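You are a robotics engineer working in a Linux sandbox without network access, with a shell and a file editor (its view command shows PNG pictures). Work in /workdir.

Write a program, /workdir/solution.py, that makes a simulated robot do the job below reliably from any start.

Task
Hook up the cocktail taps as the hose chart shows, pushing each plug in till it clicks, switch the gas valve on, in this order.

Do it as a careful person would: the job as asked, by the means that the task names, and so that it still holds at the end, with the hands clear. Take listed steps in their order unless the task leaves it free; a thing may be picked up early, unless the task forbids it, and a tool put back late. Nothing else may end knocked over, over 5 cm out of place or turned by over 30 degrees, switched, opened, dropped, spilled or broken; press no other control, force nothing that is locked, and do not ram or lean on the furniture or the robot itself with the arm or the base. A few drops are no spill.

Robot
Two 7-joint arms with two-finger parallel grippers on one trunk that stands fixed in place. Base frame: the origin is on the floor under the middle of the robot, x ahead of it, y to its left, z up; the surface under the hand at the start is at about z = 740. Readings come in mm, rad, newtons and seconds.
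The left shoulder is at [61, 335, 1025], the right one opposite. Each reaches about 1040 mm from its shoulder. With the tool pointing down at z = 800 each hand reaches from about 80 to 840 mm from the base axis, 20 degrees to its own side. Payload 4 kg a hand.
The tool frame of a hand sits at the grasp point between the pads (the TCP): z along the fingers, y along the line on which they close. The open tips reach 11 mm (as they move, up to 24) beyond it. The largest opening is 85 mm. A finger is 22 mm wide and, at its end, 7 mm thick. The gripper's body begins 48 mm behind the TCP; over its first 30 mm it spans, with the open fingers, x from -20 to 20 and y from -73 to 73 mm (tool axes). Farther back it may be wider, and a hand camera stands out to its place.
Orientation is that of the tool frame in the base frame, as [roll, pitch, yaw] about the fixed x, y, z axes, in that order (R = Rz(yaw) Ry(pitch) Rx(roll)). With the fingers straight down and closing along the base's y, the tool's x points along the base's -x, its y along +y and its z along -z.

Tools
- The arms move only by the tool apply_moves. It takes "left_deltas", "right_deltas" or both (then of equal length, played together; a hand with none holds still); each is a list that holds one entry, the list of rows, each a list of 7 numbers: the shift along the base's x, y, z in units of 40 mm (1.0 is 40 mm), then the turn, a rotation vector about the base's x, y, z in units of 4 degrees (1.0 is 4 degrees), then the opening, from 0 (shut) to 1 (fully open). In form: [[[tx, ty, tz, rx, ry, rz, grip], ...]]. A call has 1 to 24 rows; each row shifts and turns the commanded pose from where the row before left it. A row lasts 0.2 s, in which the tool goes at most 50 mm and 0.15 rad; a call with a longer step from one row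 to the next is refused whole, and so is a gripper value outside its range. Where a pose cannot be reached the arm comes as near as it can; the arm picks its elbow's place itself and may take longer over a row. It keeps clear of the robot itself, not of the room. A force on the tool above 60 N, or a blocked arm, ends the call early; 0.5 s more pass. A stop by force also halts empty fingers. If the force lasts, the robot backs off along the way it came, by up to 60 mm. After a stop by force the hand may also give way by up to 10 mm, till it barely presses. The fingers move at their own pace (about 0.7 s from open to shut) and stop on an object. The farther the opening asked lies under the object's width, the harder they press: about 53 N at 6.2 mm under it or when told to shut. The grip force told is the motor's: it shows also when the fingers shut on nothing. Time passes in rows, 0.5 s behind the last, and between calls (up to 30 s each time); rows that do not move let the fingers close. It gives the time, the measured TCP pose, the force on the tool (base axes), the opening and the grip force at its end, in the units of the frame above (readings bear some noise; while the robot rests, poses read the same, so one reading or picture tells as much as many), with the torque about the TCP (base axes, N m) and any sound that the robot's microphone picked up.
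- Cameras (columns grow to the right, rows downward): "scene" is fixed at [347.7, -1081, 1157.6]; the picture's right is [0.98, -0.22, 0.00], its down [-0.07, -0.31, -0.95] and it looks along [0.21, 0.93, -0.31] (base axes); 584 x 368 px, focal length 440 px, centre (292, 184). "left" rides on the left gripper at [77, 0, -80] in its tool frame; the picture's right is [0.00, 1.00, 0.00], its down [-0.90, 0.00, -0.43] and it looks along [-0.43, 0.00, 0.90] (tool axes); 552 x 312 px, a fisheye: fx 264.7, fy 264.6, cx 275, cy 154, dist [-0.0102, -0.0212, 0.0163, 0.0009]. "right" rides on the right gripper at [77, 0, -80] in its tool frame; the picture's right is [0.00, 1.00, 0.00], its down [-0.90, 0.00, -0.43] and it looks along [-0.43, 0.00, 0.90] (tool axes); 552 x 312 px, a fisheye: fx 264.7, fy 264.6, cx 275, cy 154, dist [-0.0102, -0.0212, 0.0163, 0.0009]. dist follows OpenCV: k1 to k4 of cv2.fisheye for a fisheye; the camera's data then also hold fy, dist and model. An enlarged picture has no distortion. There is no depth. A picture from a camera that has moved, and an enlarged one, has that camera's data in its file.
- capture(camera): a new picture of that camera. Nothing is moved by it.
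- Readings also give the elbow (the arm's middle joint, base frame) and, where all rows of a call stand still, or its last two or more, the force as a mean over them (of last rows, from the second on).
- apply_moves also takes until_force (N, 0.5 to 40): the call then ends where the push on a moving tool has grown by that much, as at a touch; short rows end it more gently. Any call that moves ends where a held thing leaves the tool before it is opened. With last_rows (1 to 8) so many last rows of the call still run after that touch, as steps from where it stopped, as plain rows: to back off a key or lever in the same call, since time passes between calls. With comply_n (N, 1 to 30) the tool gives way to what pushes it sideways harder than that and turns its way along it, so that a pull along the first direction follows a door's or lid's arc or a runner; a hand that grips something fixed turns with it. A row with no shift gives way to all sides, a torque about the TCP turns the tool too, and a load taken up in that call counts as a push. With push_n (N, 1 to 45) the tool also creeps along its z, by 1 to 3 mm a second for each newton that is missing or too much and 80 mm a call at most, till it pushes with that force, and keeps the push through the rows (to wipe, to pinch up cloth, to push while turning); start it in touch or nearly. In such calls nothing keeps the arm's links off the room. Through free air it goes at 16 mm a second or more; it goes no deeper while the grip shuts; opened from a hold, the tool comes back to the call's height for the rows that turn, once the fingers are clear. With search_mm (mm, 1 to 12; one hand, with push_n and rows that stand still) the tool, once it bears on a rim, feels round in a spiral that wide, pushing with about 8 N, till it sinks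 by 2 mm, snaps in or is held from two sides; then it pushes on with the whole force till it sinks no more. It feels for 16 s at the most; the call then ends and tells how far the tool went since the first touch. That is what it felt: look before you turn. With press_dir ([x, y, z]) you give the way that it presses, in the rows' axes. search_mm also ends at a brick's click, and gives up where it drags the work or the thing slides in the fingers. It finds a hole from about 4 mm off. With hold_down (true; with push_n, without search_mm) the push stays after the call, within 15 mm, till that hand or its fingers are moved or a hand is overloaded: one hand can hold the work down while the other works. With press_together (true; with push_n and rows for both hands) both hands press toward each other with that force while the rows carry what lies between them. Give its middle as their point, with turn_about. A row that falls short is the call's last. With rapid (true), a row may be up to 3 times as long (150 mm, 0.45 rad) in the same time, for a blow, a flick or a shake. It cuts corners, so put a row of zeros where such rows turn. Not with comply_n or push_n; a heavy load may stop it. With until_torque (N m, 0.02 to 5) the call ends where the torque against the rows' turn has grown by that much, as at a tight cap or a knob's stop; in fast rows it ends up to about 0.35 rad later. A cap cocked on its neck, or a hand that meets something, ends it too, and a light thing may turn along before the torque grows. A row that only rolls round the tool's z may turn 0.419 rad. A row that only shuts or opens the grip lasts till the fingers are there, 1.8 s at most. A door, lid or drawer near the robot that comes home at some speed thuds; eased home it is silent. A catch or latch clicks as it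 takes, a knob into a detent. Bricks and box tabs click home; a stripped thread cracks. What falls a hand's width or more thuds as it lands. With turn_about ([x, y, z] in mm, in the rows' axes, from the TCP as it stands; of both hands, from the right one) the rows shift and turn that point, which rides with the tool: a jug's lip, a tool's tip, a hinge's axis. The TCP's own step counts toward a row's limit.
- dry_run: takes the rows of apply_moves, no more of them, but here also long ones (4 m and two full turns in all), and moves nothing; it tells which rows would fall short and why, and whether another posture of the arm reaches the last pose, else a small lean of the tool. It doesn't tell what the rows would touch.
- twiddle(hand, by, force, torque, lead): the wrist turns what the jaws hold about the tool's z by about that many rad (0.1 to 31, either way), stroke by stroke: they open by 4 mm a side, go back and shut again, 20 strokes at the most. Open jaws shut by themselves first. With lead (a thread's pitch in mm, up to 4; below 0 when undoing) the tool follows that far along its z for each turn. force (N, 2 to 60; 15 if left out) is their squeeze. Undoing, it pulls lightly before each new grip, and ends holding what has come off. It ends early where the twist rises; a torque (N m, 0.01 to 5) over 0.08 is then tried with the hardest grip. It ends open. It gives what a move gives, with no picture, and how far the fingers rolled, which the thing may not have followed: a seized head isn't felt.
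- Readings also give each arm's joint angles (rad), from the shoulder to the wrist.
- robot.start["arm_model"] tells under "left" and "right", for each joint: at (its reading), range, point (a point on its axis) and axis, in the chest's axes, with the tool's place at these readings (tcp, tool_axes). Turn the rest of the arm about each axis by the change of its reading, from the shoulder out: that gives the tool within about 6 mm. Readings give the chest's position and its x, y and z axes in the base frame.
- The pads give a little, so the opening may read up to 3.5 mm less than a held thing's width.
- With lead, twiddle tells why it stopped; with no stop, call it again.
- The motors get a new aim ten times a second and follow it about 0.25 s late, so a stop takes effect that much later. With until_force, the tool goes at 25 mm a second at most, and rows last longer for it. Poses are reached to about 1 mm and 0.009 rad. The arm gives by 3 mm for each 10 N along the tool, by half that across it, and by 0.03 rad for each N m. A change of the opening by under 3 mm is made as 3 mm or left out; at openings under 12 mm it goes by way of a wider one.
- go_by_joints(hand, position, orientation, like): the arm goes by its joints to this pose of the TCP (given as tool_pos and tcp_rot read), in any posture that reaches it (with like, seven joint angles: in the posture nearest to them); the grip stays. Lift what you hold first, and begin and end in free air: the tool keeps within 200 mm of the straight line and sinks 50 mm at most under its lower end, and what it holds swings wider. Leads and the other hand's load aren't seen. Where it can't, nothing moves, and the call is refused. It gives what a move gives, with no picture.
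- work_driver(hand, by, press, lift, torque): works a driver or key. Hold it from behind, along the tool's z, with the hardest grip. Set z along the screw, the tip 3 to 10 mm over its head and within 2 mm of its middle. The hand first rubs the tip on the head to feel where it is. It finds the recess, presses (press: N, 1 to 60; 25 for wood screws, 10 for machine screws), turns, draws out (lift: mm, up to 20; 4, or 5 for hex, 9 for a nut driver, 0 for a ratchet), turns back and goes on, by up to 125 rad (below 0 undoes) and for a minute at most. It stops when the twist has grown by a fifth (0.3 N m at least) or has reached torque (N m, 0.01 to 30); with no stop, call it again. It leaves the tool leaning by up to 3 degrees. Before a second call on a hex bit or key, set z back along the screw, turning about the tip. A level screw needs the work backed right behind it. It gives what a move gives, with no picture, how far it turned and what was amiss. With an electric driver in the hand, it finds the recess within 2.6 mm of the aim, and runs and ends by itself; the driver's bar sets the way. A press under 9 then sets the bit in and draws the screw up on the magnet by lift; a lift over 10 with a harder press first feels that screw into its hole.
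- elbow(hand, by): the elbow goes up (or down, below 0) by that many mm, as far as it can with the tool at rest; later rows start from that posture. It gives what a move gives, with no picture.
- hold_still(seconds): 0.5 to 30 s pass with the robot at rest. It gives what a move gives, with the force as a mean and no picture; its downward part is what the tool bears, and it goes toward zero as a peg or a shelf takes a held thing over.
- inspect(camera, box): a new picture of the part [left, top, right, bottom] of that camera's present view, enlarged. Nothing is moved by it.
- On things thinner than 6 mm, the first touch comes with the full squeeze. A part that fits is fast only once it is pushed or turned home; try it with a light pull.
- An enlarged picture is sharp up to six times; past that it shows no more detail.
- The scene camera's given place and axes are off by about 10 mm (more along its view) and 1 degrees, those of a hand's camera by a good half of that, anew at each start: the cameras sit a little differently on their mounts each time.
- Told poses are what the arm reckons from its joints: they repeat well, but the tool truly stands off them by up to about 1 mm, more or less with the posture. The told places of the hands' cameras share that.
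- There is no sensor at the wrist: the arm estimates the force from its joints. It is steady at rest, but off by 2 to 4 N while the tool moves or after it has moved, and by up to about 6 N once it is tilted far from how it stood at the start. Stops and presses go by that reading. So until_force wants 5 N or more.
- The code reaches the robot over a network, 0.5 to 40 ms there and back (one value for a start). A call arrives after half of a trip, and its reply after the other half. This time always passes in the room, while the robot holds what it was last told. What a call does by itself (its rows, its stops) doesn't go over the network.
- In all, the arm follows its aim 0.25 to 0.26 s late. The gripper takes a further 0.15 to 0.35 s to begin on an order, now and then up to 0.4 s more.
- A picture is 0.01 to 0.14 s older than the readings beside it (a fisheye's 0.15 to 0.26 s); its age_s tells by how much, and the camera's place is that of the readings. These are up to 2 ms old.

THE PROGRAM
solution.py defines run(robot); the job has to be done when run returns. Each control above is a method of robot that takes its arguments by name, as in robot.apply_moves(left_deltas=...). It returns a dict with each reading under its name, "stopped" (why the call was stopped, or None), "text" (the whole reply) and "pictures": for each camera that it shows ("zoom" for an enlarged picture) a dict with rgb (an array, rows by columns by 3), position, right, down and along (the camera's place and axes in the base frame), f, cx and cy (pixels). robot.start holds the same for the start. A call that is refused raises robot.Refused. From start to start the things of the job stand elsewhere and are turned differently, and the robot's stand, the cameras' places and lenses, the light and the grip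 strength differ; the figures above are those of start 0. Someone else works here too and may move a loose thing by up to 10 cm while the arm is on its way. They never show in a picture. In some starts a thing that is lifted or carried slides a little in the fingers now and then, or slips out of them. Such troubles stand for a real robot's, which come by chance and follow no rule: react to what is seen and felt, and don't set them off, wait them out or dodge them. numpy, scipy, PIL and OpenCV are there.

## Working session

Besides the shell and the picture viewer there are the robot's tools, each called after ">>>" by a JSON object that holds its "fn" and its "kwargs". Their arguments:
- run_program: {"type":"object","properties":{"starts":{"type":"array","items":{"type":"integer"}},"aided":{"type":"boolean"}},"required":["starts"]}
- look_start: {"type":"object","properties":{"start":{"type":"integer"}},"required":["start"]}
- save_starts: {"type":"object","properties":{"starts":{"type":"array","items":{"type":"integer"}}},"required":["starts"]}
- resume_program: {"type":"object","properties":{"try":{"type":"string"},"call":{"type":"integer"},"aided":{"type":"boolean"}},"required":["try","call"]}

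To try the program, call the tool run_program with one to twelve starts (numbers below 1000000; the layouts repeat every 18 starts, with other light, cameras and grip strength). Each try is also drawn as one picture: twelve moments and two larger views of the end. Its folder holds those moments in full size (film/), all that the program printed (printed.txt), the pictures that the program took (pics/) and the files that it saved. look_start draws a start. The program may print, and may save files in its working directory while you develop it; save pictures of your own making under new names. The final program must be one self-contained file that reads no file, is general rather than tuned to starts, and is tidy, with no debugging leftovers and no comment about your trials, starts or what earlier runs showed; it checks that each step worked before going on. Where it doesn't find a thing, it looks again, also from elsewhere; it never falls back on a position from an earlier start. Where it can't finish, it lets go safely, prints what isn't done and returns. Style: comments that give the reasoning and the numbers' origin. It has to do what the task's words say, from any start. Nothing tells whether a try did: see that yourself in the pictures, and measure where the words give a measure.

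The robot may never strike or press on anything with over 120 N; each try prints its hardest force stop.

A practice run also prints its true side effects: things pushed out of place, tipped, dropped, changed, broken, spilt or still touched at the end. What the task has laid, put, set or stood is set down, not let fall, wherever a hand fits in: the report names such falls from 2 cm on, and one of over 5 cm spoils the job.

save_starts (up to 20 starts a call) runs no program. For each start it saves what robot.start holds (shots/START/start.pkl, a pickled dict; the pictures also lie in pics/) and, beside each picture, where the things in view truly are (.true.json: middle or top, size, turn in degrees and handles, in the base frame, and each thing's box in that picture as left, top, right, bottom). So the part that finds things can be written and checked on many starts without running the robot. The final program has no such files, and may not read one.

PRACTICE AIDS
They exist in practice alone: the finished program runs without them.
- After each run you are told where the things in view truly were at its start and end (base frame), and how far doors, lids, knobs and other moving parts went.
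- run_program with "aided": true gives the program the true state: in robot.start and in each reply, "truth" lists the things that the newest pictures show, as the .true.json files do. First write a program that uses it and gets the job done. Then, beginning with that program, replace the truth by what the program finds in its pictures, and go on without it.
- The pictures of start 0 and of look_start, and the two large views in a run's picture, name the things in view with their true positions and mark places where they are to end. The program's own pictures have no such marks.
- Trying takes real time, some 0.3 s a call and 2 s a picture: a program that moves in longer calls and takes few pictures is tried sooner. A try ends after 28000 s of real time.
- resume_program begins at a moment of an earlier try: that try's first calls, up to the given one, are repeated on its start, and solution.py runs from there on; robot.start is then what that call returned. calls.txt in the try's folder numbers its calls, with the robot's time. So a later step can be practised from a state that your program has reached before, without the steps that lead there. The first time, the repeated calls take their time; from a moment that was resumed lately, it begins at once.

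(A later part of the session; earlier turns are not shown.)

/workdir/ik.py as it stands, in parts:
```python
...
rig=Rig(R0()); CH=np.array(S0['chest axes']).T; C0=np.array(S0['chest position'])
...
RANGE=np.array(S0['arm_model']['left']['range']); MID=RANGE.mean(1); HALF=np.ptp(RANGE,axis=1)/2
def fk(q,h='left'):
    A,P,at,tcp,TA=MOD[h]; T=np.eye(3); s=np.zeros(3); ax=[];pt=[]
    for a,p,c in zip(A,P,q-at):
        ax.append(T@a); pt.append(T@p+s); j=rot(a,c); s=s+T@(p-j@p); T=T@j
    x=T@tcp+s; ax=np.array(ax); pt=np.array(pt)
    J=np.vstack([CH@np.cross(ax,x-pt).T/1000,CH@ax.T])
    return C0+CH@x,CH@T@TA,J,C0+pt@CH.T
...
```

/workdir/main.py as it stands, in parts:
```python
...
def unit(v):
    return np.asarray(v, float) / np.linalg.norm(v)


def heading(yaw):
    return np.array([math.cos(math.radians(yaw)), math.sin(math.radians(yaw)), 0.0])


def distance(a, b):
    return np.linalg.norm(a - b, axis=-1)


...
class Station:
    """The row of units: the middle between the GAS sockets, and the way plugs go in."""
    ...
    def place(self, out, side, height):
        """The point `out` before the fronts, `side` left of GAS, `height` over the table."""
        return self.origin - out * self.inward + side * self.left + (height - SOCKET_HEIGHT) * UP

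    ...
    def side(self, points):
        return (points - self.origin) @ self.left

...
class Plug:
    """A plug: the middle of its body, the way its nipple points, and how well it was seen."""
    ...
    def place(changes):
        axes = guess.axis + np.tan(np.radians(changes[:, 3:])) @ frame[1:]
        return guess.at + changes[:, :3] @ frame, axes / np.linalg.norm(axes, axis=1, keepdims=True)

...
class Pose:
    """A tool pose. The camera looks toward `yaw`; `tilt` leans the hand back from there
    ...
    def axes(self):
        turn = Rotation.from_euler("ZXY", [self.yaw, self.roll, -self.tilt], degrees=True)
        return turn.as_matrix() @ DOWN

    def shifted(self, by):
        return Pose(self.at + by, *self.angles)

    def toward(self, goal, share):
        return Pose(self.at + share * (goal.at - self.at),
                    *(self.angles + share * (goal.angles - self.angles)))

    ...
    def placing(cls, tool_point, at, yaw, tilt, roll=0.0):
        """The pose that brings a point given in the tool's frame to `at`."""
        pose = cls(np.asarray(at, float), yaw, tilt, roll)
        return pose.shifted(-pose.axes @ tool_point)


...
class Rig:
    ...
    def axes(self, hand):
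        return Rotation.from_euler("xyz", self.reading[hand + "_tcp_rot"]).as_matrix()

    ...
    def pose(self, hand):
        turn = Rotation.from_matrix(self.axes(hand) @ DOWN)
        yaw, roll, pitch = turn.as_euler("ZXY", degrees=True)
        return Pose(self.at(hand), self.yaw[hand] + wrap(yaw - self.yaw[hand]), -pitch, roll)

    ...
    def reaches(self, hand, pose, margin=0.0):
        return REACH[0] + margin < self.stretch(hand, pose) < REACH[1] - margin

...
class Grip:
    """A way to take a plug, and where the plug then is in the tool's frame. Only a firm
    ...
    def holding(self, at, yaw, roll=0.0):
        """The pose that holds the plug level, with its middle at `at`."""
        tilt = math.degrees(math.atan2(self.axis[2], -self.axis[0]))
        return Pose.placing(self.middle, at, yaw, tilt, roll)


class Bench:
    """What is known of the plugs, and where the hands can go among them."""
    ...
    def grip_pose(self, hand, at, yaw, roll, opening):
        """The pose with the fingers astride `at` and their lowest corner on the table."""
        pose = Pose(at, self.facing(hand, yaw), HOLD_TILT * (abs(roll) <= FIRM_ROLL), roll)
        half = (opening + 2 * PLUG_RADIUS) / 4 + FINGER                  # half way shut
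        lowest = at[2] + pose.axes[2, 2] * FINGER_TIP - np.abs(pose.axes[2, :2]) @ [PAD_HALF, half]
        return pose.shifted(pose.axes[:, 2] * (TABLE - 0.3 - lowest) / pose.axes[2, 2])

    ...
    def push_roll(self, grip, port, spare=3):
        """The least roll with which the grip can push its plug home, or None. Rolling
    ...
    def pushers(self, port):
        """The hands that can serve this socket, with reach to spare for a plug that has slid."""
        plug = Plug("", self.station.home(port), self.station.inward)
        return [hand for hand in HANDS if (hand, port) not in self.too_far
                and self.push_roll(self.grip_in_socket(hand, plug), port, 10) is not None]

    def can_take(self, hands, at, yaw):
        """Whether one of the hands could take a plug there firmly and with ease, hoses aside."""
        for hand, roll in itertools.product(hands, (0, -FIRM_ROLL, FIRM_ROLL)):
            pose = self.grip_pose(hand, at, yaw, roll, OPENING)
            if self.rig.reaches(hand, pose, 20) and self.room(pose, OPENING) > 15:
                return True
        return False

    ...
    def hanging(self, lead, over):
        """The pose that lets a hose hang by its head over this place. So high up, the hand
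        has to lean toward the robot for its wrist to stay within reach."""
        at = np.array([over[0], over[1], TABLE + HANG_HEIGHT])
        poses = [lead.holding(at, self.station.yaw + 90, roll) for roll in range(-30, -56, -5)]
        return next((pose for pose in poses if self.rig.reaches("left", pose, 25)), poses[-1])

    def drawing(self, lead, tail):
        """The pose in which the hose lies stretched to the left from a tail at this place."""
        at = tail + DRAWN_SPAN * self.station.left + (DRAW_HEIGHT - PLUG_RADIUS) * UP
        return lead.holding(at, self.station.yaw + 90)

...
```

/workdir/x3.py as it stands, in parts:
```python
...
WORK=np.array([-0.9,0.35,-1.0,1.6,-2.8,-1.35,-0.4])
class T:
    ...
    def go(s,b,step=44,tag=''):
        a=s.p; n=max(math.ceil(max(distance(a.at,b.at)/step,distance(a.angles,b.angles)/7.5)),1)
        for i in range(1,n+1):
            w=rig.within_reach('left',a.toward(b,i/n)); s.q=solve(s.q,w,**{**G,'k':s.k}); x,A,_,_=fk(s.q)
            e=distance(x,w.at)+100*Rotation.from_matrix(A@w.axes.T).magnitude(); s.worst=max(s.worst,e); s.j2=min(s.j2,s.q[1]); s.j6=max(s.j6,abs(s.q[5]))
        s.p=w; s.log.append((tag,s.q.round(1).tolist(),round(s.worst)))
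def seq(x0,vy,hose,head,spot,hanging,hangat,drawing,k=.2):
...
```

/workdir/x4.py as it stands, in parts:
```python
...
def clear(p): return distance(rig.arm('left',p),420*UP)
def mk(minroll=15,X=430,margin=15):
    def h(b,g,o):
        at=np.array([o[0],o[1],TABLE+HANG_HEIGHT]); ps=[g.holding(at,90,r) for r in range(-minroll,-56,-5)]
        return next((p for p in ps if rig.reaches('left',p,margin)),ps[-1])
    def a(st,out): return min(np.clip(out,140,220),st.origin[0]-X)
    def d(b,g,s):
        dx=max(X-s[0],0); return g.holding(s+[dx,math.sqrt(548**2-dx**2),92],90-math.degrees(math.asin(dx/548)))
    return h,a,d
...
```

```bash
cd /workdir && cat > x5.py <<'E'
from x3 import *
for a in ((670,290,4,(139,50),np.array([419,79,748.])),(720,340,4,(256,-40),np.array([532,59,748.])),(570,290,4,(139,50),np.array([319,80,748.]))):
  for k in (.2,):
    t=seq(*a,old_h,old_a,old_d,k); print(*t.log[2:],sep='\n'); print()
E
./py x5.py; grep -n "go_by_joints" runs/016_start14/calls.txt | head -8 | cut -c1-200; sed -n 36,46p runs/016_start14/calls.txt | cut -c1-160
```

```text
('grip', [-0.2, 0.8, -0.5, 1.7, -2.4, -0.8, -2.3], 0)
('drawn', [-0.8, 0.8, -0.6, 1.5, -2.5, -1.0, -1.7], 0)
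('hang', [-1.3, 0.4, -1.3, 0.9, -2.8, -1.5, -1.3], 0)
('over', [-1.7, -0.2, -2.2, 0.9, -2.9, -1.8, -2.1], 0)
('', [-1.5, -0.0, -2.2, 1.3, -2.7, -1.6, -2.3], 0)
('laid', [-1.3, 0.9, -1.2, 1.8, -2.1, -1.2, -1.9], 0)
('', [-1.3, 0.8, -1.3, 1.7, -2.2, -1.3, -1.8], 0)
('', [-1.1, 0.8, -1.3, 1.6, -2.2, -1.4, -1.8], 0)
('along', [-1.1, 0.8, -1.3, 1.6, -2.2, -1.4, -1.9], 0)
('port', [-0.6, 1.2, -1.3, 1.6, -1.8, -1.2, -0.9], 0)

('grip', [-0.1, 0.7, -0.4, 2.0, -2.4, -0.7, -2.4], 0)
('drawn', [-0.9, 0.8, -0.6, 1.5, -2.5, -1.0, -1.5], 0)
('hang', [-1.4, 0.4, -1.3, 0.8, -2.8, -1.5, -1.2], 0)
('over', [-1.8, -0.3, -2.1, 0.9, -3.0, -1.5, -2.0], 0)
('', [-1.7, -0.2, -2.1, 1.2, -2.9, -1.3, -2.1], 0)
('laid', [-3.1, -0.5, -2.8, 1.8, -3.0, -0.8, -1.4], 167)
('', [-3.1, -0.4, -2.7, 1.7, -3.0, -1.0, -1.3], 167)
('', [-3.1, -0.3, -2.7, 1.8, -3.0, -1.0, -1.3], 167)
('along', [-3.1, -0.3, -2.7, 1.8, -3.0, -1.0, -1.3], 167)
('port', [-3.1, -0.7, -3.0, 1.7, -3.0, -0.6, -0.1], 167)

('grip', [-0.2, 0.7, -0.5, 2.1, -2.3, -0.6, -2.5], 0)
('drawn', [-1.0, 0.6, -0.7, 1.9, -2.4, -0.9, -1.7], 0)
('hang', [-1.8, 0.2, -1.5, 1.0, -3.0, -1.6, -1.2], 0)
('over', [-1.8, 0.0, -2.9, 1.1, -2.6, -1.9, -2.5], 0)
('', [-1.7, 0.1, -2.9, 1.4, -2.6, -1.8, -2.6], 0)
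('laid', [-1.6, 1.0, -1.5, 2.0, -1.9, -1.3, -2.0], 0)
('', [-1.6, 0.9, -1.7, 2.0, -2.1, -1.4, -1.9], 0)
('', [-1.5, 0.9, -1.6, 1.9, -2.1, -1.4, -2.0], 0)
('along', [-1.4, 0.8, -1.6, 1.9, -2.2, -1.4, -2.0], 0)
('port', [-0.7, 1.2, -1.5, 2.0, -1.8, -1.3, -1.2], 0)

1:1 3.8 s go_by_joints
2:2 8.9 s go_by_joints
3:3 14.0 s go_by_joints
4:4 17.1 s go_by_joints
5:5 22.2 s go_by_joints
6:6 27.2 s go_by_joints
11:11 33.7 s go_by_joints
81:81 190.5 s go_by_joints
36 73.7 s apply_moves
37 92.7 s apply_moves
38 93.9 s apply_moves
39 96.0 s apply_moves
40 96.0 s inspect
41 98.4 s apply_moves
42 101.1 s apply_moves
43 106.6 s apply_moves
44 110.2 s apply_moves
45 114.6 s apply_moves
46 114.6 s inspect
```

```bash
cd /workdir && cat > x6.py <<'E'
from x3 import *
from x4 import mk, clear
def nearest(pose,like):
    def res(q):
        x,A,_,_=fk(q); return np.r_[(x-pose.at)/5,100*Rotation.from_matrix(A@pose.axes.T).as_rotvec(),q-like]
    return least_squares(res,like,bounds=(RANGE[:,0]+.03,RANGE[:,1]-.03),xtol=1e-4,ftol=1e-4).x
def joints(t,pose,like,tag):
    q=nearest(pose,like); P=np.array([fk(t.q+s*(q-t.q))[0] for s in np.linspace(0,1,9)])
    t.dev=np.linalg.norm(P-np.linspace(P[0],P[-1],9),axis=1).max(); t.sink=min(P[0,2],P[-1,2])-P[:,2].min(); t.dq=np.abs(q-t.q).max()
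    t.worst=max(t.worst,distance(P[-1],pose.at)); t.q=q; t.p=pose; t.log.append((tag,q.round(1).tolist(),round(t.worst)))
def seq(x0,vy,hose,head,spot,hanging,hangat,drawing,k,like):
    st=Station(np.array([x0,vy,795.]),0.); b=Bench(rig,st); t=T(WORK.copy(),k)
    t.go(Pose(st.place(223,-80,370),0)); pl=Plug('',st.place(*head,8),heading(90))
    t.go(Pose(st.place(head[0],head[1]+32,165),90)); g=Grip('left',pl,b.grip_pose('left',pl.at,90,0,28)); t.go(g.pose,20,'grip')
    port=[5,7,3,1,0][hose]; side=[0,0,0,120,290][hose]
    out=hangat(st,head[0])
    t.go(g.holding(st.place(out,max(side,head[1]),100),90),20,'drawn'); t.go(hanging(b,g,st.place(out,side,0)),20,'hang')
    over=hanging(b,g,spot+[0,50,0]); joints(t,over,like,'over'); d=drawing(b,g,spot)
    t.go(over.shifted(25*unit((d.at-over.at)*[1,1,0])-65*UP),22); t.go(d,22,'laid')
    goal=PORT_SIDES[[9,8,6,4,2][hose]]; s=st.side(spot)
    for o,sd in ((st.out(t.p.at),s+505),(200,(s+goal)/2+460),(200,goal+400)): t.go(g.holding(st.place(o,sd,190),90),22,'along')
    if 'left' in b.pushers(port):
        r=b.push_roll(g,port) or 0; t.go(g.holding(st.place(131,(PORT_SIDES[port]+goal+400)/2,170),45,r/2),22,'port'); t.go(g.holding(st.place(16,PORT_SIDES[port],55),0,r),22,'port')
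    return t
def case(a):
    seed,par,like=a; r=np.random.default_rng(seed); h,ha,d=mk(*par)
    x0=r.choice([520,520,570,570,620,670,720]); vy=r.choice([190,240,290,340]); hose=r.integers(5)
    st=Station(np.array([x0,vy,795.]),0.); b=Bench(rig,st)
    for _ in range(100):
        head=(r.uniform(60,300),r.uniform(-150,120)); spot=np.array([x0-r.uniform(100,270),r.uniform(40,200),748])
        g=Grip('left',Plug('',st.place(*head,8),heading(90)),b.grip_pose('left',st.place(*head,8),90,0,28))
        if rig.reaches('left',g.pose,3) and all(b.can_take(['right'],spot,-90+u) for u in(-12,12)) and rig.reaches('left',h(b,g,spot+[0,50,0]),10) and rig.reaches('left',d(b,g,spot),10): break
    else: return None
    t=seq(x0,vy,hose,head,spot,h,ha,d,r.choice([.1,.2,.3]),np.array(like))
    return dict(x0=x0,vy=vy,hose=hose,head=np.round(head),spot=spot.round(),clear=clear(h(b,g,spot+[0,50,0])),worst=t.worst,j2=t.j2,j6=t.j6,log=t.log,dev=t.dev,sink=t.sink,dq=t.dq)
if __name__=='__main__':
  for par,like in eval(sys.argv[1]):
    with mp.Pool(2) as p: R=[r for r in p.map(case,[(s,par,like) for s in range(120)]) if r]
    bad=[r for r in R if r['worst']>8.5]; print(par,like,len(R),'bad',len(bad),'dev',*[np.percentile([r[k] for r in R],[50,90,100]).round(1) for k in('dev','sink','dq')])
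    for r in bad[:int(sys.argv[2])]:
        f=next(l for l in r['log'] if l[2]>8); print('  ',r['x0'],r['vy'],r['hose'],r['head'],r['spot'][:2],round(r['clear']),[l[1] for l in r['log'] if l[0]=='over'][0],f)
E
time ./py x6.py "[((30,0,25),[-1.,.1,-1.6,1.1,-2.8,-1.7,-2.1]),((30,0,25),[-1.3,.3,-2,1.1,-2.7,-1.7,-2.1])]" 8
```

```text
(30, 0, 25) [-1.0, 0.1, -1.6, 1.1, -2.8, -1.7, -2.1] 120 bad 22 dev [ 24.2  76.6 128.4] [ 4.4 32.  72. ] [1.  2.  2.5]
   670 340 1 [ 259. -110.] [483.  62.] 386 [-1.7, -0.3, -2.1, 0.9, -3.0, -1.6, -2.0] ('laid', [-2.8, -0.2, -2.4, 2.1, -3.0, -0.9, -1.2], 214)
   620 240 4 [ 105. -102.] [461.  77.] 383 [-1.8, -0.3, -2.2, 0.8, -3.0, -1.8, -2.0] ('laid', [-2.8, -0.1, -2.3, 2.1, -3.0, -0.9, -1.1], 213)
   570 290 4 [ 83. -56.] [364.  43.] 358 [-1.2, -0.3, -1.8, 0.9, -3.0, -1.8, -2.1] ('laid', [-1.4, 1.2, -1.6, 2.0, -1.8, -1.5, -2.1], 12)
   520 290 1 [ 89. -63.] [262. 166.] 233 [-0.2, -0.4, -0.6, 1.2, -3.0, -1.8, -2.0] ('along', [3.0, -0.6, 1.8, 1.9, -2.5, -1.3, -3.0], 56)
   570 340 2 [221. -22.] [355.  46.] 352 [-1.2, -0.3, -1.7, 0.9, -3.0, -1.8, -2.2] ('laid', [1.9, -0.5, 2.4, 2.1, -2.4, -0.7, -1.6], 25)
   570 290 2 [65. 77.] [370.  76.] 335 [-1.1, -0.2, -1.7, 1.0, -2.9, -1.8, -2.1] ('', [-0.7, 0.2, -2.0, 1.3, -2.4, -1.8, -2.6], 20)
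   570 340 1 [125.  18.] [311.  54.] 332 [-0.9, -0.2, -1.6, 1.0, -2.8, -1.9, -2.3] ('port', [3.0, -0.9, 1.6, 1.6, -2.2, -1.6, -2.3], 129)
   520 240 4 [154.  18.] [309.  42.] 341 [-0.9, -0.2, -1.7, 0.9, -2.9, -1.9, -2.3] ('laid', [-1.1, 0.4, -0.5, 2.2, -2.6, -0.6, -1.4], 27)
(30, 0, 25) [-1.3, 0.3, -2, 1.1, -2.7, -1.7, -2.1] 120 bad 15 dev [ 37.5  80.  125.3] [ 5.4 47.6 72.2] [1.2 2.2 3. ]
   670 340 1 [ 259. -110.] [483.  62.] 386 [-1.8, -0.3, -2.1, 0.9, -3.0, -1.6, -2.0] ('laid', [-2.9, -0.2, -2.5, 2.0, -3.0, -0.8, -1.2], 194)
   620 240 4 [ 105. -102.] [461.  77.] 383 [-1.8, -0.3, -2.2, 0.8, -3.0, -1.8, -2.0] ('laid', [-2.8, -0.1, -2.3, 2.1, -3.0, -0.9, -1.1], 213)
   720 340 4 [256. -40.] [532.  59.] 400 [-1.8, -0.3, -2.1, 0.9, -3.0, -1.5, -2.0] ('laid', [-3.0, -0.4, -2.7, 1.9, -3.0, -0.8, -1.4], 192)
   720 290 3 [ 143. -138.] [523.  63.] 390 [-1.8, -0.3, -2.1, 0.9, -3.0, -1.5, -2.0] ('laid', [-2.9, -0.3, -2.6, 2.0, -3.0, -0.8, -1.3], 207)
   670 240 3 [ 206. -136.] [489.  93.] 369 [-1.7, -0.2, -2.1, 0.9, -3.0, -1.6, -2.0] ('laid', [-2.6, -0.1, -2.1, 2.1, -3.0, -0.9, -1.1], 251)
   620 340 1 [ 244. -141.] [511.  93.] 385 [-1.9, -0.3, -2.2, 0.9, -3.0, -1.6, -1.9] ('laid', [-3.0, -0.4, -2.6, 1.9, -3.0, -0.8, -1.3], 205)
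   670 290 3 [ 88. -48.] [538.  66.] 399 [-1.9, -0.3, -2.1, 0.9, -3.0, -1.5, -2.0] ('laid', [-3.0, -0.4, -2.7, 1.9, -3.0, -0.8, -1.4], 192)
   720 340 3 [ 116. -119.] [498.  90.] 378 [-1.8, -0.3, -2.1, 0.9, -3.0, -1.6, -2.0] ('laid', [-2.8, -0.2, -2.4, 2.0, -3.1, -0.9, -1.2], 229)
real	0m32.690s
user	1m2.741s
sys	0m0.179s
```

```bash
cd /workdir && cat > x7.py <<'E'
from x3 import *
from x4 import mk, clear
from x6 import nearest
def steer(t,goal,n,tag,d,exact):
    a=t.p; q0=t.q; arm=rig.arm('left',goal); az=math.atan2(arm[1],arm[0])
    like=np.array([-az-d,.2,-d,1.5,-2.8,-1.3,-1.7-0*az])
    if exact: like=nearest(goal,like)
    for k in range(1,n+1):
        pose=a.toward(goal,k/n); q=nearest(pose,q0+(like-q0)*k/n); P=np.array([fk(t.q+s*(q-t.q))[0] for s in np.linspace(0,1,7)])
        t.m[tag+'dev']=max(t.m.get(tag+'dev',0),np.linalg.norm(P-np.linspace(P[0],P[-1],7),axis=1).max()); t.m[tag+'dq']=max(t.m.get(tag+'dq',0),np.abs(q-t.q).max())
        t.worst=max(t.worst,distance(P[-1],pose.at)); t.q=q
    t.p=goal; t.log.append((tag,q.round(1).tolist(),round(t.worst)))
def seq(x0,vy,hose,head,spot,hanging,hangat,drawing,k,n1,n2,d,exact):
    st=Station(np.array([x0,vy,795.]),0.); b=Bench(rig,st); t=T(WORK.copy(),k); t.m={}
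    t.go(Pose(st.place(223,-80,370),0)); pl=Plug('',st.place(*head,8),heading(90))
    t.go(Pose(st.place(head[0],head[1]+32,165),90)); g=Grip('left',pl,b.grip_pose('left',pl.at,90,0,28)); t.go(g.pose,20,'grip')
    port=[5,7,3,1,0][hose]; side=[0,0,0,120,290][hose]
    out=hangat(st,head[0])
    t.go(g.holding(st.place(out,max(side,head[1]),100),90),20,'drawn'); t.go(hanging(b,g,st.place(out,side,0)),20,'hang')
    over=hanging(b,g,spot+[0,50,0]); steer(t,over,n1,'over',d,exact); dr=drawing(b,g,spot)
    t.go(over.shifted(25*unit((dr.at-over.at)*[1,1,0])-65*UP),22); steer(t,dr,n2,'laid',d,exact)
    goal=PORT_SIDES[[9,8,6,4,2][hose]]; s=st.side(spot)
    for o,sd in ((st.out(t.p.at),s+505),(200,(s+goal)/2+460),(200,goal+400)): t.go(g.holding(st.place(o,sd,190),90),22,'along')
    if 'left' in b.pushers(port):
        r=b.push_roll(g,port) or 0; t.go(g.holding(st.place(131,(PORT_SIDES[port]+goal+400)/2,170),45,r/2),22,'port'); t.go(g.holding(st.place(16,PORT_SIDES[port],55),0,r),22,'port')
    return t
def case(a):
    seed,par,o=a; r=np.random.default_rng(seed); h,ha,d=mk(*par)
    x0=r.choice([520,520,570,570,620,670,720]); vy=r.choice([190,240,290,340]); hose=r.integers(5)
    st=Station(np.array([x0,vy,795.]),0.); b=Bench(rig,st)
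    for _ in range(100):
        head=(r.uniform(60,300),r.uniform(-150,120)); spot=np.array([x0-r.uniform(100,270),r.uniform(40,200),748])
        g=Grip('left',Plug('',st.place(*head,8),heading(90)),b.grip_pose('left',st.place(*head,8),90,0,28))
        if rig.reaches('left',g.pose,3) and all(b.can_take(['right'],spot,-90+u) for u in(-12,12)) and rig.reaches('left',h(b,g,spot+[0,50,0]),10) and rig.reaches('left',d(b,g,spot),10): break
    else: return None
    t=seq(x0,vy,hose,head,spot,h,ha,d,r.choice([.1,.2,.3]),*o)
    return dict(x0=x0,vy=vy,hose=hose,head=np.round(head),spot=spot.round(),clear=clear(h(b,g,spot+[0,50,0])),worst=t.worst,log=t.log,**t.m)
if __name__=='__main__':
  for par,o in eval(sys.argv[1]):
    with mp.Pool(2) as p: R=[r for r in p.map(case,[(s,par,o) for s in range(120)]) if r]
    bad=[r for r in R if r['worst']>8.5]; print(par,o,len(R),'bad',len(bad),*[f"{k}{np.percentile([r[k] for r in R],[50,90,100]).round(1)}" for k in('overdev','overdq','laiddev','laiddq')])
    for r in bad[:int(sys.argv[2])]:
        f=next(l for l in r['log'] if l[2]>8); print('  ',r['x0'],r['vy'],r['hose'],r['head'],r['spot'][:2],round(r['clear']),[l[1] for l in r['log'] if l[0]=='over'][0],f)
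E
time ./py x7.py "[((30,0,25),(1,3,.5,1)),((30,0,25),(2,3,.5,0))]" 8
```

```text
(30, 0, 25) (1, 3, 0.5, 1) 120 bad 0 overdev[ 20.3 117.6 143.3] overdq[1.  2.7 3.4] laiddev[18.4 64.1 74.4] laiddq[1.3 2.  2.3]
(30, 0, 25) (2, 3, 0.5, 0) 120 bad 1 overdev[  6.6  90.3 140.2] overdq[0.5 2.  2.4] laiddev[16.  44.1 69.7] laiddq[0.8 1.9 2.3]
   570 190 3 [181.  28.] [340.  57.] 337 [0.8, 0.1, -0.4, 1.0, -2.5, -2.0, -2.5] ('laid', [-1.1, 0.5, -0.6, 2.0, -2.5, -0.7, -1.5], 22)
real	0m48.851s
user	1m34.076s
sys	0m0.205s
```

```bash
cd /workdir && cat > x8.py <<'E'
import x7
from x7 import *
def fam(pose,d,W):
    arm=rig.arm('left',pose); az=math.atan2(arm[1],arm[0]); like=np.array([-az-d,.2,-d,1.5,-2.7,-1.3,-1.8])
    def res(q):
        x,A,_,_=fk(q); return np.r_[(x-pose.at)/5,100*Rotation.from_matrix(A@pose.axes.T).as_rotvec(),(q-like)*W]
    return least_squares(res,like,bounds=(RANGE[:,0]+.05,RANGE[:,1]-.05),xtol=1e-4,ftol=1e-4).x
def steer(t,goal,n,tag,d,W):
    a=t.p; t.m[tag+'q']=[t.q.round(1).tolist()]
    for k in range(1,n+1):
        pose=a.toward(goal,k/n); q=fam(pose,d,W); P=np.array([fk(t.q+s*(q-t.q))[0] for s in np.linspace(0,1,7)])
        t.m[tag+'dev']=max(t.m.get(tag+'dev',0),np.linalg.norm(P-np.linspace(P[0],P[-1],7),axis=1).max()); t.m[tag+'dq']=max(t.m.get(tag+'dq',0),np.abs(q-t.q).max())
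        t.worst=max(t.worst,distance(P[-1],pose.at)); t.q=q; t.m[tag+'q'].append(q.round(1).tolist())
    t.p=goal; t.log.append((tag,q.round(1).tolist(),round(t.worst)))
x7.steer=steer
def mk2(lean,X,margin=25):
    def h(b,g,o):
        at=np.array([o[0],o[1],TABLE+HANG_HEIGHT]); v=at-rig.shoulder['left']; az=max(math.atan2(v[1],v[0]),0)
        ps=[Pose.placing(g.middle,at,90,max(8,r*math.sin(az)),-r*math.cos(az)) for r in range(lean,56,5)]
        return next((p for p in ps if rig.reaches('left',p,margin)),ps[-1])
    def a(st,out): return min(np.clip(out,140,220),st.origin[0]-X)
    return h,a,old_d
x7.mk=mk2
if __name__=='__main__':
  for par,o in eval(sys.argv[1]):
    with mp.Pool(2) as p: R=[r for r in p.map(case,[(s,par,o) for s in range(120)]) if r]
    bad=[r for r in R if r['worst']>8.5]; print(par,o,len(R),'bad',len(bad),*[f"{k}{np.percentile([r[k] for r in R],[50,90,100]).round(1)}" for k in('overdev','overdq','laiddev','laiddq')])
    for r in bad[:3]:
        f=next(l for l in r['log'] if l[2]>8); print('  ',r['x0'],r['vy'],r['hose'],r['head'],r['spot'][:2],round(r['clear']),f)
    for tag in('over','laid'):
      for r in sorted(R,key=lambda r:-r[tag+'dev'])[:int(sys.argv[2])]: print('  ',tag,round(r[tag+'dev']),r['x0'],r['vy'],r['hose'],r['spot'][:2],*[str(q).replace(' ','') for q in r[tag+'q']])
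E
time ./py x8.py "[((30,0),(1,3,.5,1)),((30,0),(1,3,.5,np.array([.3,.3,1,0,.3,0,0])))]" 2
```

```text
(30, 0) (1, 3, 0.5, 1) 120 bad 2 overdev[ 18.8  87.2 131.4] overdq[1.  2.4 3.6] laiddev[18.4 62.1 73.6] laiddq[1.3 2.  2.2]
   520 340 3 [149. 100.] [311. 172.] 242 ('hang', [0.6, -0.3, 0.5, 1.2, -2.8, -1.7, -1.5], 21)
   620 340 3 [231. -14.] [479. 180.] 338 ('hang', [-2.1, 0.3, -2.3, 1.1, -2.7, -1.7, -1.6], 10)
   over 131 520 240 4 [309.  42.] [-2.2,0.3,-2.2,1.1,-2.6,-1.7,-1.4] [1.4,0.1,0.1,1.0,-2.5,-2.0,-2.6]
   over 124 520 240 4 [282. 185.] [-2.3,0.3,-2.3,1.2,-2.6,-1.7,-1.5] [0.4,-0.3,-0.4,1.2,-2.8,-1.9,-2.2]
   laid 74 670 240 1 [428. 185.] [0.0,-0.1,-0.4,1.4,-2.9,-1.5,-2.0] [-1.6,0.5,-2.0,1.7,-2.5,-1.4,-2.0] [-1.2,0.3,-0.8,1.8,-2.8,-0.9,-1.3] [-1.1,0.8,-0.6,1.5,-2.5,-1.0,-1.3]
   laid 71 670 290 2 [432. 186.] [0.0,-0.1,-0.4,1.4,-2.9,-1.5,-2.0] [-1.6,0.4,-2.0,1.7,-2.5,-1.4,-2.0] [-1.2,0.3,-0.8,1.8,-2.8,-0.9,-1.3] [-1.1,0.8,-0.6,1.5,-2.5,-1.0,-1.3]
(30, 0) (1, 3, 0.5, array([0.3, 0.3, 1. , 0. , 0.3, 0. , 0. ])) 120 bad 2 overdev[ 18.4  86.3 134. ] overdq[0.9 2.3 3.7] laiddev[19.5 54.4 68.8] laiddq[1.3 2.1 2.4]
   520 340 3 [149. 100.] [311. 172.] 242 ('hang', [0.6, -0.3, 0.5, 1.2, -2.8, -1.7, -1.5], 21)
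   620 340 3 [231. -14.] [479. 180.] 338 ('hang', [-2.1, 0.3, -2.3, 1.1, -2.7, -1.7, -1.6], 10)
   over 134 520 240 4 [309.  42.] [-2.2,0.3,-2.2,1.1,-2.6,-1.7,-1.4] [1.5,0.1,0.2,1.0,-2.6,-2.0,-2.6]
   over 122 520 240 4 [282. 185.] [-2.3,0.3,-2.3,1.2,-2.6,-1.7,-1.5] [0.3,-0.3,-0.4,1.2,-2.8,-1.9,-2.2]
   laid 69 670 240 1 [428. 185.] [0.0,-0.1,-0.4,1.4,-2.9,-1.5,-2.0] [-1.7,0.4,-2.0,1.7,-2.5,-1.3,-2.0] [-1.0,0.3,-0.5,1.8,-2.9,-0.9,-1.2] [-1.1,0.7,-0.5,1.5,-2.6,-0.9,-1.2]
   laid 68 520 190 2 [260. 135.] [0.6,-0.3,-0.4,1.5,-2.7,-1.8,-2.5] [-0.0,-0.6,-0.0,2.0,-3.0,-1.4,-1.6] [-2.3,0.5,-2.1,2.2,-2.5,-1.1,-1.6] [-1.4,0.5,-0.5,2.0,-2.6,-0.6,-1.1]
real	0m47.848s
user	1m31.085s
sys	0m0.219s
```

```bash
cd /workdir && cat > x9.py <<'E'
from x3 import *
def fam(pose,j2):
    arm=rig.arm('left',pose); az=math.atan2(arm[1],arm[0]); like=np.array([-az-1.5,j2,-1.9,1.1,-2.5,-1.7,-2.1])
    def res(q):
        x,A,_,_=fk(q); return np.r_[(x-pose.at)/5,100*Rotation.from_matrix(A@pose.axes.T).as_rotvec(),(q-like)*[.05,5,.05,0,0,0,0]]
    return least_squares(res,like,xtol=1e-4,ftol=1e-4).x
st=Station(np.array([570,190,795.]),0.); b=Bench(rig,st); pl=Plug('',st.place(200,0,8),heading(90)); g=Grip('left',pl,b.grip_pose('left',pl.at,90,0,28))
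for tilt,lean in ((8,30),(8,45),(-10,35)):
  print(tilt,lean)
  for y in (90,170,250):
    row=[]
    for x in (260,340,420,520):
        at=np.array([x,y,1325.]); ps=[Pose.placing(g.middle,at,90,tilt,r) for r in range(-lean,-56,-5)]; p=next((p for p in ps if rig.reaches('left',p,25)),ps[-1])
        q=fam(p,.2); row.append(str(q.round(1).tolist()).replace(' ','').replace('0.','.'))
    print(y,*row)
E
./py x9.py
```

```text
8 30
90 [.4,.2,-1.4,1.0,-2.3,-2.2,-2.9] [.4,.2,-1.1,.9,-2.3,-2.1,-2.7] [.8,.2,-.2,.8,-2.5,-1.9,-2.4] [.9,.2,.1,.9,-2.6,-1.6,-2.3]
170 [-.6,.2,-2.3,1.1,-2.3,-2.2,-2.8] [-.6,.2,-2.0,1.1,-2.3,-2.0,-2.6] [-.2,.2,-1.4,1.0,-2.3,-1.9,-2.4] [.2,.2,-.6,.9,-2.5,-1.7,-2.2]
250 [-1.8,.3,-3.0,1.3,-2.5,-2.0,-2.5] [-2.1,.2,-2.9,1.2,-2.6,-1.8,-2.2] [-1.1,.2,-2.0,1.1,-2.4,-1.8,-2.2] [-.2,.2,-.8,.9,-2.6,-1.7,-2.0]
8 45
90 [.3,.2,-1.7,1.2,-2.1,-2.2,-3.1] [.1,.2,-1.6,1.2,-2.1,-2.0,-2.9] [.1,.2,-1.3,1.1,-2.1,-1.8,-2.7] [.6,.2,-.4,1.0,-2.3,-1.6,-2.5]
170 [-1.0,.2,-2.8,1.4,-2.2,-2.1,-3.0] [-1.3,.2,-2.7,1.4,-2.2,-1.8,-2.7] [-.9,.2,-2.2,1.3,-2.2,-1.7,-2.6] [-.4,.2,-1.4,1.2,-2.2,-1.6,-2.5]
250 [-1.3,.4,-3.0,1.5,-2.2,-2.1,-2.9] [-1.9,.4,-3.0,1.5,-2.3,-1.7,-2.5] [-2.2,.3,-3.0,1.4,-2.5,-1.4,-2.3] [-1.1,.2,-1.9,1.3,-2.3,-1.4,-2.3]
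-10 35
90 [-1.4,.2,-2.9,1.3,-2.5,-1.8,-2.8] [-1.2,.2,-2.5,1.2,-2.5,-1.7,-2.6] [-.7,.2,-1.9,1.1,-2.5,-1.6,-2.5] [-.0,.2,-.9,.9,-2.7,-1.5,-2.2]
170 [-1.6,.4,-3.0,1.4,-2.5,-1.8,-2.7] [-2.2,.3,-3.0,1.3,-2.8,-1.5,-2.2] [-1.8,.2,-2.5,1.2,-2.8,-1.5,-2.1] [-.7,.2,-1.4,1.0,-2.7,-1.5,-2.1]
250 [-2.1,.5,-3.1,1.4,-2.7,-1.7,-2.3] [-2.8,.4,-3.0,1.4,-3.2,-1.5,-1.7] [-2.8,.2,-3.0,1.3,-3.2,-1.5,-1.6] [-1.2,.2,-1.6,1.1,-2.9,-1.4,-1.9]
```

```bash
cd /workdir && cat > x10.py <<'E'
from x3 import *
def nearestG(pose,like,W):
    def res(q):
        x,A,_,_=fk(q); return np.r_[(x-pose.at)/5,100*Rotation.from_matrix(A@pose.axes.T).as_rotvec(),(q-like)*W]
    return least_squares(res,like,bounds=(RANGE[:,0]+.03,RANGE[:,1]-.03),xtol=1e-4,ftol=1e-4).x
def hanging(g,at,yaw,lean):
    ps=[g.holding(np.array([at[0],at[1],1325.]),yaw,r) for r in range(-lean,-56,-5)]
    return next((p for p in ps if rig.reaches('left',p,25)),ps[-1])
def over_of(g,spot,X,lean):
    yaw=math.degrees(math.acos(np.clip((X-spot[0])/110,0,.9))); return hanging(g,spot+[0,-60,0]+110*heading(yaw),yaw,lean)
def drawing(g,s,X):
    dx=max(X-s[0],0); return g.holding(s+[dx,math.sqrt(548**2-dx**2),92],90-math.degrees(math.asin(dx/548)))
def seq(x0,vy,hose,head,spot,k,X,lean,mode):
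    st=Station(np.array([x0,vy,795.]),0.); b=Bench(rig,st); t=T(WORK.copy(),k); t.dev=0
    t.go(Pose(st.place(223,-80,370),0)); pl=Plug('',st.place(*head,8),heading(90))
    t.go(Pose(st.place(head[0],head[1]+32,165),90)); g=Grip('left',pl,b.grip_pose('left',pl.at,90,0,28)); t.go(g.pose,20,'grip')
    port=[5,7,3,1,0][hose]; side=[0,0,0,120,290][hose]
    out=min(np.clip(head[0],140,220),x0-X)
    t.go(g.holding(st.place(out,max(side,head[1]),100),90),20,'drawn'); t.go(hanging(g,st.place(out,side,0),90,lean),20,'hang')
    over=over_of(g,spot,X,lean)
    if mode is None: t.go(over,15,'over')
    else:
        arm=rig.arm('left',over); az=math.atan2(arm[1],arm[0]); like=np.array([-az-mode[0],mode[1],-mode[2],1.1,-2.6,-1.7,-2.3+(90-over.yaw)/57])
        q=nearestG(over,like,1); P=np.array([fk(t.q+s*(q-t.q))[0] for s in np.linspace(0,1,7)]); t.dev=np.linalg.norm(P-np.linspace(P[0],P[-1],7),axis=1).max()
        t.worst=max(t.worst,distance(P[-1],over.at)); t.q=q; t.p=over; t.log.append(('over',q.round(1).tolist(),round(t.worst)))
    dr=drawing(g,spot,X)
    t.go(over.shifted(np.array([0,25,-65])),22); t.go(dr,22,'laid')
    goal=PORT_SIDES[[9,8,6,4,2][hose]]; s=st.side(spot)
    for o,sd in ((st.out(t.p.at),s+505),(200,(s+goal)/2+460),(200,goal+400)): t.go(g.holding(st.place(o,sd,190),90),22,'along')
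    if 'left' in b.pushers(port):
        r=b.push_roll(g,port) or 0; t.go(g.holding(st.place(131,(PORT_SIDES[port]+goal+400)/2,170),45,r/2),22,'port'); t.go(g.holding(st.place(16,PORT_SIDES[port],55),0,r),22,'port')
    return t
def case(a):
    seed,o=a; r=np.random.default_rng(seed)
    x0=r.choice([520,520,570,570,620,670,720]); vy=r.choice([190,240,290,340]); hose=r.integers(5)
    st=Station(np.array([x0,vy,795.]),0.); b=Bench(rig,st)
    for _ in range(100):
        head=(r.uniform(60,300),r.uniform(-150,120)); spot=np.array([x0-r.uniform(100,270),r.uniform(40,200),748])
        g=Grip('left',Plug('',st.place(*head,8),heading(90)),b.grip_pose('left',st.place(*head,8),90,0,28))
        if spot[0]>290 and rig.reaches('left',g.pose,3) and all(b.can_take(['right'],spot,-90+u) for u in(-12,12)) and rig.reaches('left',over_of(g,spot,*o[:2]),10) and rig.reaches('left',drawing(g,spot,o[0]),10): break
    else: return None
    t=seq(x0,vy,hose,head,spot,r.choice([.1,.2,.3]),*o)
    return dict(x0=x0,vy=vy,hose=hose,spot=spot.round(),worst=t.worst,log=t.log,dev=t.dev)
def S(q): return str(q).replace(' ','').replace('0.','.')
if __name__=='__main__':
  for o in eval(sys.argv[1]):
    with mp.Pool(2) as p: R=[r for r in p.map(case,[(s,o) for s in range(int(sys.argv[3]))]) if r]
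    bad=[r for r in R if r['worst']>8.5]; print(o,len(R),'bad',len(bad),np.bincount([r['hose'] for r in bad],minlength=5),np.percentile([r['dev'] for r in R],[50,90,100]).round())
    for r in bad[:int(sys.argv[2])]:
        f=next(l for l in r['log'] if l[2]>8); print('  ',r['x0'],r['vy'],r['hose'],r['spot'][:2],*[S(l[1]) for l in r['log'] if l[0] in('hang','over')],f[0],S(f[1]),f[2])
E
time ./py x10.py "[(420,30,None),(420,30,(.5,.3,.8)),(420,30,(.9,.3,1.3)),(450,25,(.5,.3,.8))]" 4 120
```

```text
(420, 30, None) 120 bad 27 [ 7 11  5  0  4] [0. 0. 0.]
   670 340 4 [467. 100.] [-1.5,.3,-1.2,.8,-2.9,-1.7,-1.2] [-1.9,-.2,-2.2,.8,-3.0,-1.7,-1.9] laid [-2.5,-.0,-1.9,2.1,-3.0,-.9,-1.0] 248
   620 240 4 [461.  77.] [-1.5,.3,-1.4,.9,-2.8,-1.6,-1.4] [-1.8,-.3,-2.1,.8,-3.1,-1.8,-2.0] laid [-2.7,-.1,-2.2,2.1,-3.0,-.9,-1.1] 219
   720 340 4 [532.  59.] [-1.4,.4,-1.4,.8,-2.7,-1.5,-1.3] [-1.8,-.3,-2.1,.9,-3.0,-1.5,-2.0] laid [-2.9,-.4,-2.7,1.9,-3.0,-.8,-1.4] 196
   570 340 1 [363. 197.] [-.3,-.2,-.3,1.2,-3.0,-1.6,-1.6] [.7,-.2,.3,1.2,-3.0,-1.6,-1.4] along [3.0,-.6,1.9,1.8,-2.5,-1.3,-2.9] 18
(420, 30, (0.5, 0.3, 0.8)) 120 bad 8 [3 4 1 0 0] [ 28.  83. 103.]
   570 290 1 [370.  82.] [-.5,-.2,-.7,1.1,-3.0,-1.6,-1.7] [.1,.0,-.6,1.0,-2.9,-1.6,-1.8] along [3.0,-.8,1.7,1.7,-2.3,-1.5,-3.0] 44
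   620 240 1 [394. 113.] [-.4,.1,-1.1,1.0,-2.6,-1.7,-2.1] [.1,-.0,-.6,1.0,-2.8,-1.7,-2.0] along [3.1,-.9,1.7,1.6,-2.2,-1.6,-3.0] 86
   520 240 0 [373.  47.] [-.3,-.1,-.8,1.1,-2.8,-1.7,-2.0] [.2,.1,-.7,1.0,-2.7,-1.7,-1.9] along [3.1,-.6,1.8,1.8,-2.5,-1.4,-3.0] 150
   670 240 1 [428. 185.] [-.3,.0,-.9,1.0,-2.7,-1.7,-2.0] [-.0,-.0,-.6,1.1,-2.8,-1.7,-2.0] along [3.1,-1.1,1.5,1.5,-2.0,-1.7,-3.0] 237
(420, 30, (0.9, 0.3, 1.3)) 120 bad 7 [3 4 0 0 0] [ 28.  77. 100.]
   570 290 1 [370.  82.] [-.5,-.2,-.7,1.1,-3.0,-1.6,-1.7] [-.4,.0,-1.1,1.0,-2.8,-1.6,-1.8] along [3.0,-.8,1.7,1.7,-2.3,-1.5,-3.0] 44
   620 240 1 [394. 113.] [-.4,.1,-1.1,1.0,-2.6,-1.7,-2.1] [-.4,.0,-1.1,1.0,-2.8,-1.7,-2.0] along [3.1,-.9,1.7,1.6,-2.2,-1.6,-3.0] 86
   520 240 0 [373.  47.] [-.3,-.1,-.8,1.1,-2.8,-1.7,-2.0] [-.1,.2,-1.2,1.0,-2.6,-1.7,-2.0] along [3.1,-.6,1.8,1.8,-2.5,-1.4,-3.0] 150
   670 240 1 [428. 185.] [-.3,.0,-.9,1.0,-2.7,-1.7,-2.0] [-.5,-.0,-1.0,1.1,-2.8,-1.7,-2.0] along [3.1,-1.1,1.5,1.5,-2.0,-1.7,-3.0] 236
(450, 25, (0.5, 0.3, 0.8)) 120 bad 7 [3 2 1 1 0] [ 18.  67. 104.]
   570 290 3 [417. 108.] [-1.4,.2,-1.7,1.0,-2.7,-1.7,-1.6] [.1,.2,-.8,.9,-2.7,-1.8,-1.9] hang [-1.4,.2,-1.7,1.0,-2.7,-1.7,-1.6] 12
   520 190 2 [395.  42.] [.1,.2,-.8,.8,-2.5,-1.9,-2.2] [.2,.2,-.8,.9,-2.7,-1.7,-1.9] port [3.0,.2,2.3,2.0,-2.9,-1.3,-1.5] 253
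   620 240 0 [402.  60.] [-.3,.1,-.9,.9,-2.6,-1.9,-2.1] [.2,.2,-.8,.8,-2.6,-1.8,-1.9] along [3.0,-.9,1.7,1.6,-2.3,-1.5,-3.0] 147
   670 240 1 [428. 185.] [-.2,.1,-.9,.9,-2.7,-1.9,-2.0] [-.2,.1,-.7,.9,-2.8,-1.8,-1.8] along [3.0,-.9,1.8,1.5,-2.2,-1.6,-2.8] 98
real	0m59.387s
user	1m52.610s
sys	0m0.285s
```

```bash
cd /workdir && cat > x11.py <<'E'
import x10
from x10 import *
def aloft(g,at,yaw,lean):
    need=max(lean-(1325-at[2])/3.5,0); ps=[g.holding(np.array(at,float),yaw,-r) for r in np.arange(need,58,3)]
    return next((p for p in ps if rig.reaches('left',p,20)),ps[-1])
def seq(x0,vy,hose,head,spot,k,X,lean,mode,turn):
    st=Station(np.array([x0,vy,795.]),0.); b=Bench(rig,st); t=T(WORK.copy(),k); t.dev=0
    t.go(Pose(st.place(223,-80,370),0)); pl=Plug('',st.place(*head,8),heading(90))
    t.go(Pose(st.place(head[0],head[1]+32,165),90)); g=Grip('left',pl,b.grip_pose('left',pl.at,90,0,28)); t.go(g.pose,20,'grip')
    port=[5,7,3,1,0][hose]; side=[0,0,0,120,290][hose]
    out=min(np.clip(head[0],140,220),x0-X)
    t.go(g.holding(st.place(out,max(side,head[1]),100),90),20,'drawn')
    for z in (450,585): t.go(aloft(g,st.place(out,side,z),90,lean),20,'hang')
    yaw=math.degrees(math.acos(np.clip((X-spot[0])/110,0,turn))); at=spot+[0,-60,577]+110*heading(yaw)
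    over=aloft(g,at,yaw,lean)
    if mode is None: t.go(over,15,'over')
    else:
        arm=rig.arm('left',over); az=math.atan2(arm[1],arm[0]); like=np.array([-az-mode[0],mode[1],-mode[2],1.1,-2.6,-1.7,-2.3+(90-over.yaw)/57])
        q=nearestG(over,like,1); P=np.array([fk(t.q+s*(q-t.q))[0] for s in np.linspace(0,1,7)]); t.dev=np.linalg.norm(P-np.linspace(P[0],P[-1],7),axis=1).max()
        t.worst=max(t.worst,distance(P[-1],over.at)); t.q=q; t.p=over; t.log.append(('over',q.round(1).tolist(),round(t.worst)))
    dx=max(X-spot[0],0); end=spot+[dx,math.sqrt(548**2-dx**2),92]; ey=90-math.degrees(math.asin(dx/548)); at=at+[0,25,-65]
    for s in (0,.1,.25,.5,1): t.go(aloft(g,at+s*(end-at),yaw+s*(ey-yaw),lean),22,'laid')
    goal=PORT_SIDES[[9,8,6,4,2][hose]]; s=st.side(spot)
    for o,sd in ((st.out(t.p.at),s+505),(200,(s+goal)/2+460),(200,goal+400)): t.go(g.holding(st.place(o,sd,190),90),22,'along')
    if 'left' in b.pushers(port):
        r=b.push_roll(g,port) or 0; t.go(g.holding(st.place(131,(PORT_SIDES[port]+goal+400)/2,170),45,r/2),22,'port'); t.go(g.holding(st.place(16,PORT_SIDES[port],55),0,r),22,'port')
    return t
x10.seq=seq
if __name__=='__main__':
  for o in eval(sys.argv[1]):
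    with mp.Pool(2) as p: R=[r for r in p.map(case,[(s,o) for s in range(int(sys.argv[3]))]) if r]
    bad=[r for r in R if r['worst']>8.5]; print(o,len(R),'bad',len(bad),np.bincount([r['hose'] for r in bad],minlength=5),np.percentile([r['dev'] for r in R],[50,90,100]).round())
    for r in bad[:int(sys.argv[2])]:
        f=next(l for l in r['log'] if l[2]>8); print('  ',r['x0'],r['vy'],r['hose'],r['spot'][:2],*[S([l[1] for l in r['log'] if l[0]==g][-1]) for g in('hang','over')],f[0],S(f[1]),f[2])
E
time ./py x11.py "[(420,27,None,.9),(420,27,(.9,.3,1.3),.9),(420,27,(.9,.3,1.3),0),(400,27,(1.2,.3,1.6),.9)]" 3 120
```

```text
(420, 27, None, 0.9) 120 bad 35 [ 2  5  4 10 14] [0. 0. 0.]
   570 290 3 [417. 108.] [-2.0,.2,-2.1,1.1,-2.8,-1.7,-1.6] [-1.8,-.1,-2.3,.9,-2.9,-1.8,-2.0] laid [-3.0,-.2,-2.4,2.1,-3.1,-.8,-1.1] 183
   670 340 4 [467. 100.] [-1.3,.3,-1.0,.7,-2.9,-1.7,-1.1] [-2.0,-.3,-2.3,.8,-3.0,-1.8,-1.9] laid [-3.0,-.2,-2.9,1.6,-3.0,-1.3,-1.4] 17
   570 290 4 [364.  43.] [-1.5,.2,-1.1,.9,-3.0,-1.7,-1.1] [-1.9,-.1,-2.5,.9,-3.0,-1.7,-1.6] laid [-3.0,-.2,-2.5,2.1,-3.1,-.7,-1.1] 145
(420, 27, (0.9, 0.3, 1.3), 0.9) 120 bad 0 [0 0 0 0 0] [ 26.  65. 101.]
(420, 27, (0.9, 0.3, 1.3), 0) 120 bad 4 [0 1 3 0 0] [ 15.  75. 125.]
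   570 340 1 [311.  54.] [-.4,-.1,-.4,1.1,-3.0,-1.7,-1.6] [-1.0,-.2,-1.6,.9,-3.0,-1.9,-2.2] laid [-3.0,-.2,-2.6,2.1,-3.0,-.7,-1.0] 137
   520 290 2 [333.  69.] [-.6,-.1,-.8,1.1,-3.0,-1.7,-1.8] [-1.0,-.2,-1.6,.9,-3.0,-1.9,-2.1] laid [-2.9,-.2,-2.4,2.1,-3.0,-.8,-1.0] 167
   570 240 2 [326.  62.] [-.4,.0,-.9,1.0,-2.8,-1.8,-2.0] [-1.0,-.2,-1.6,.9,-3.0,-1.9,-2.2] laid [-3.0,-.2,-2.5,2.1,-3.1,-.8,-1.0] 156
(400, 27, (1.2, 0.3, 1.6), 0.9) 120 bad 0 [0 0 0 0 0] [28. 68. 95.]
real	1m3.524s
user	1m56.664s
sys	0m0.288s
```

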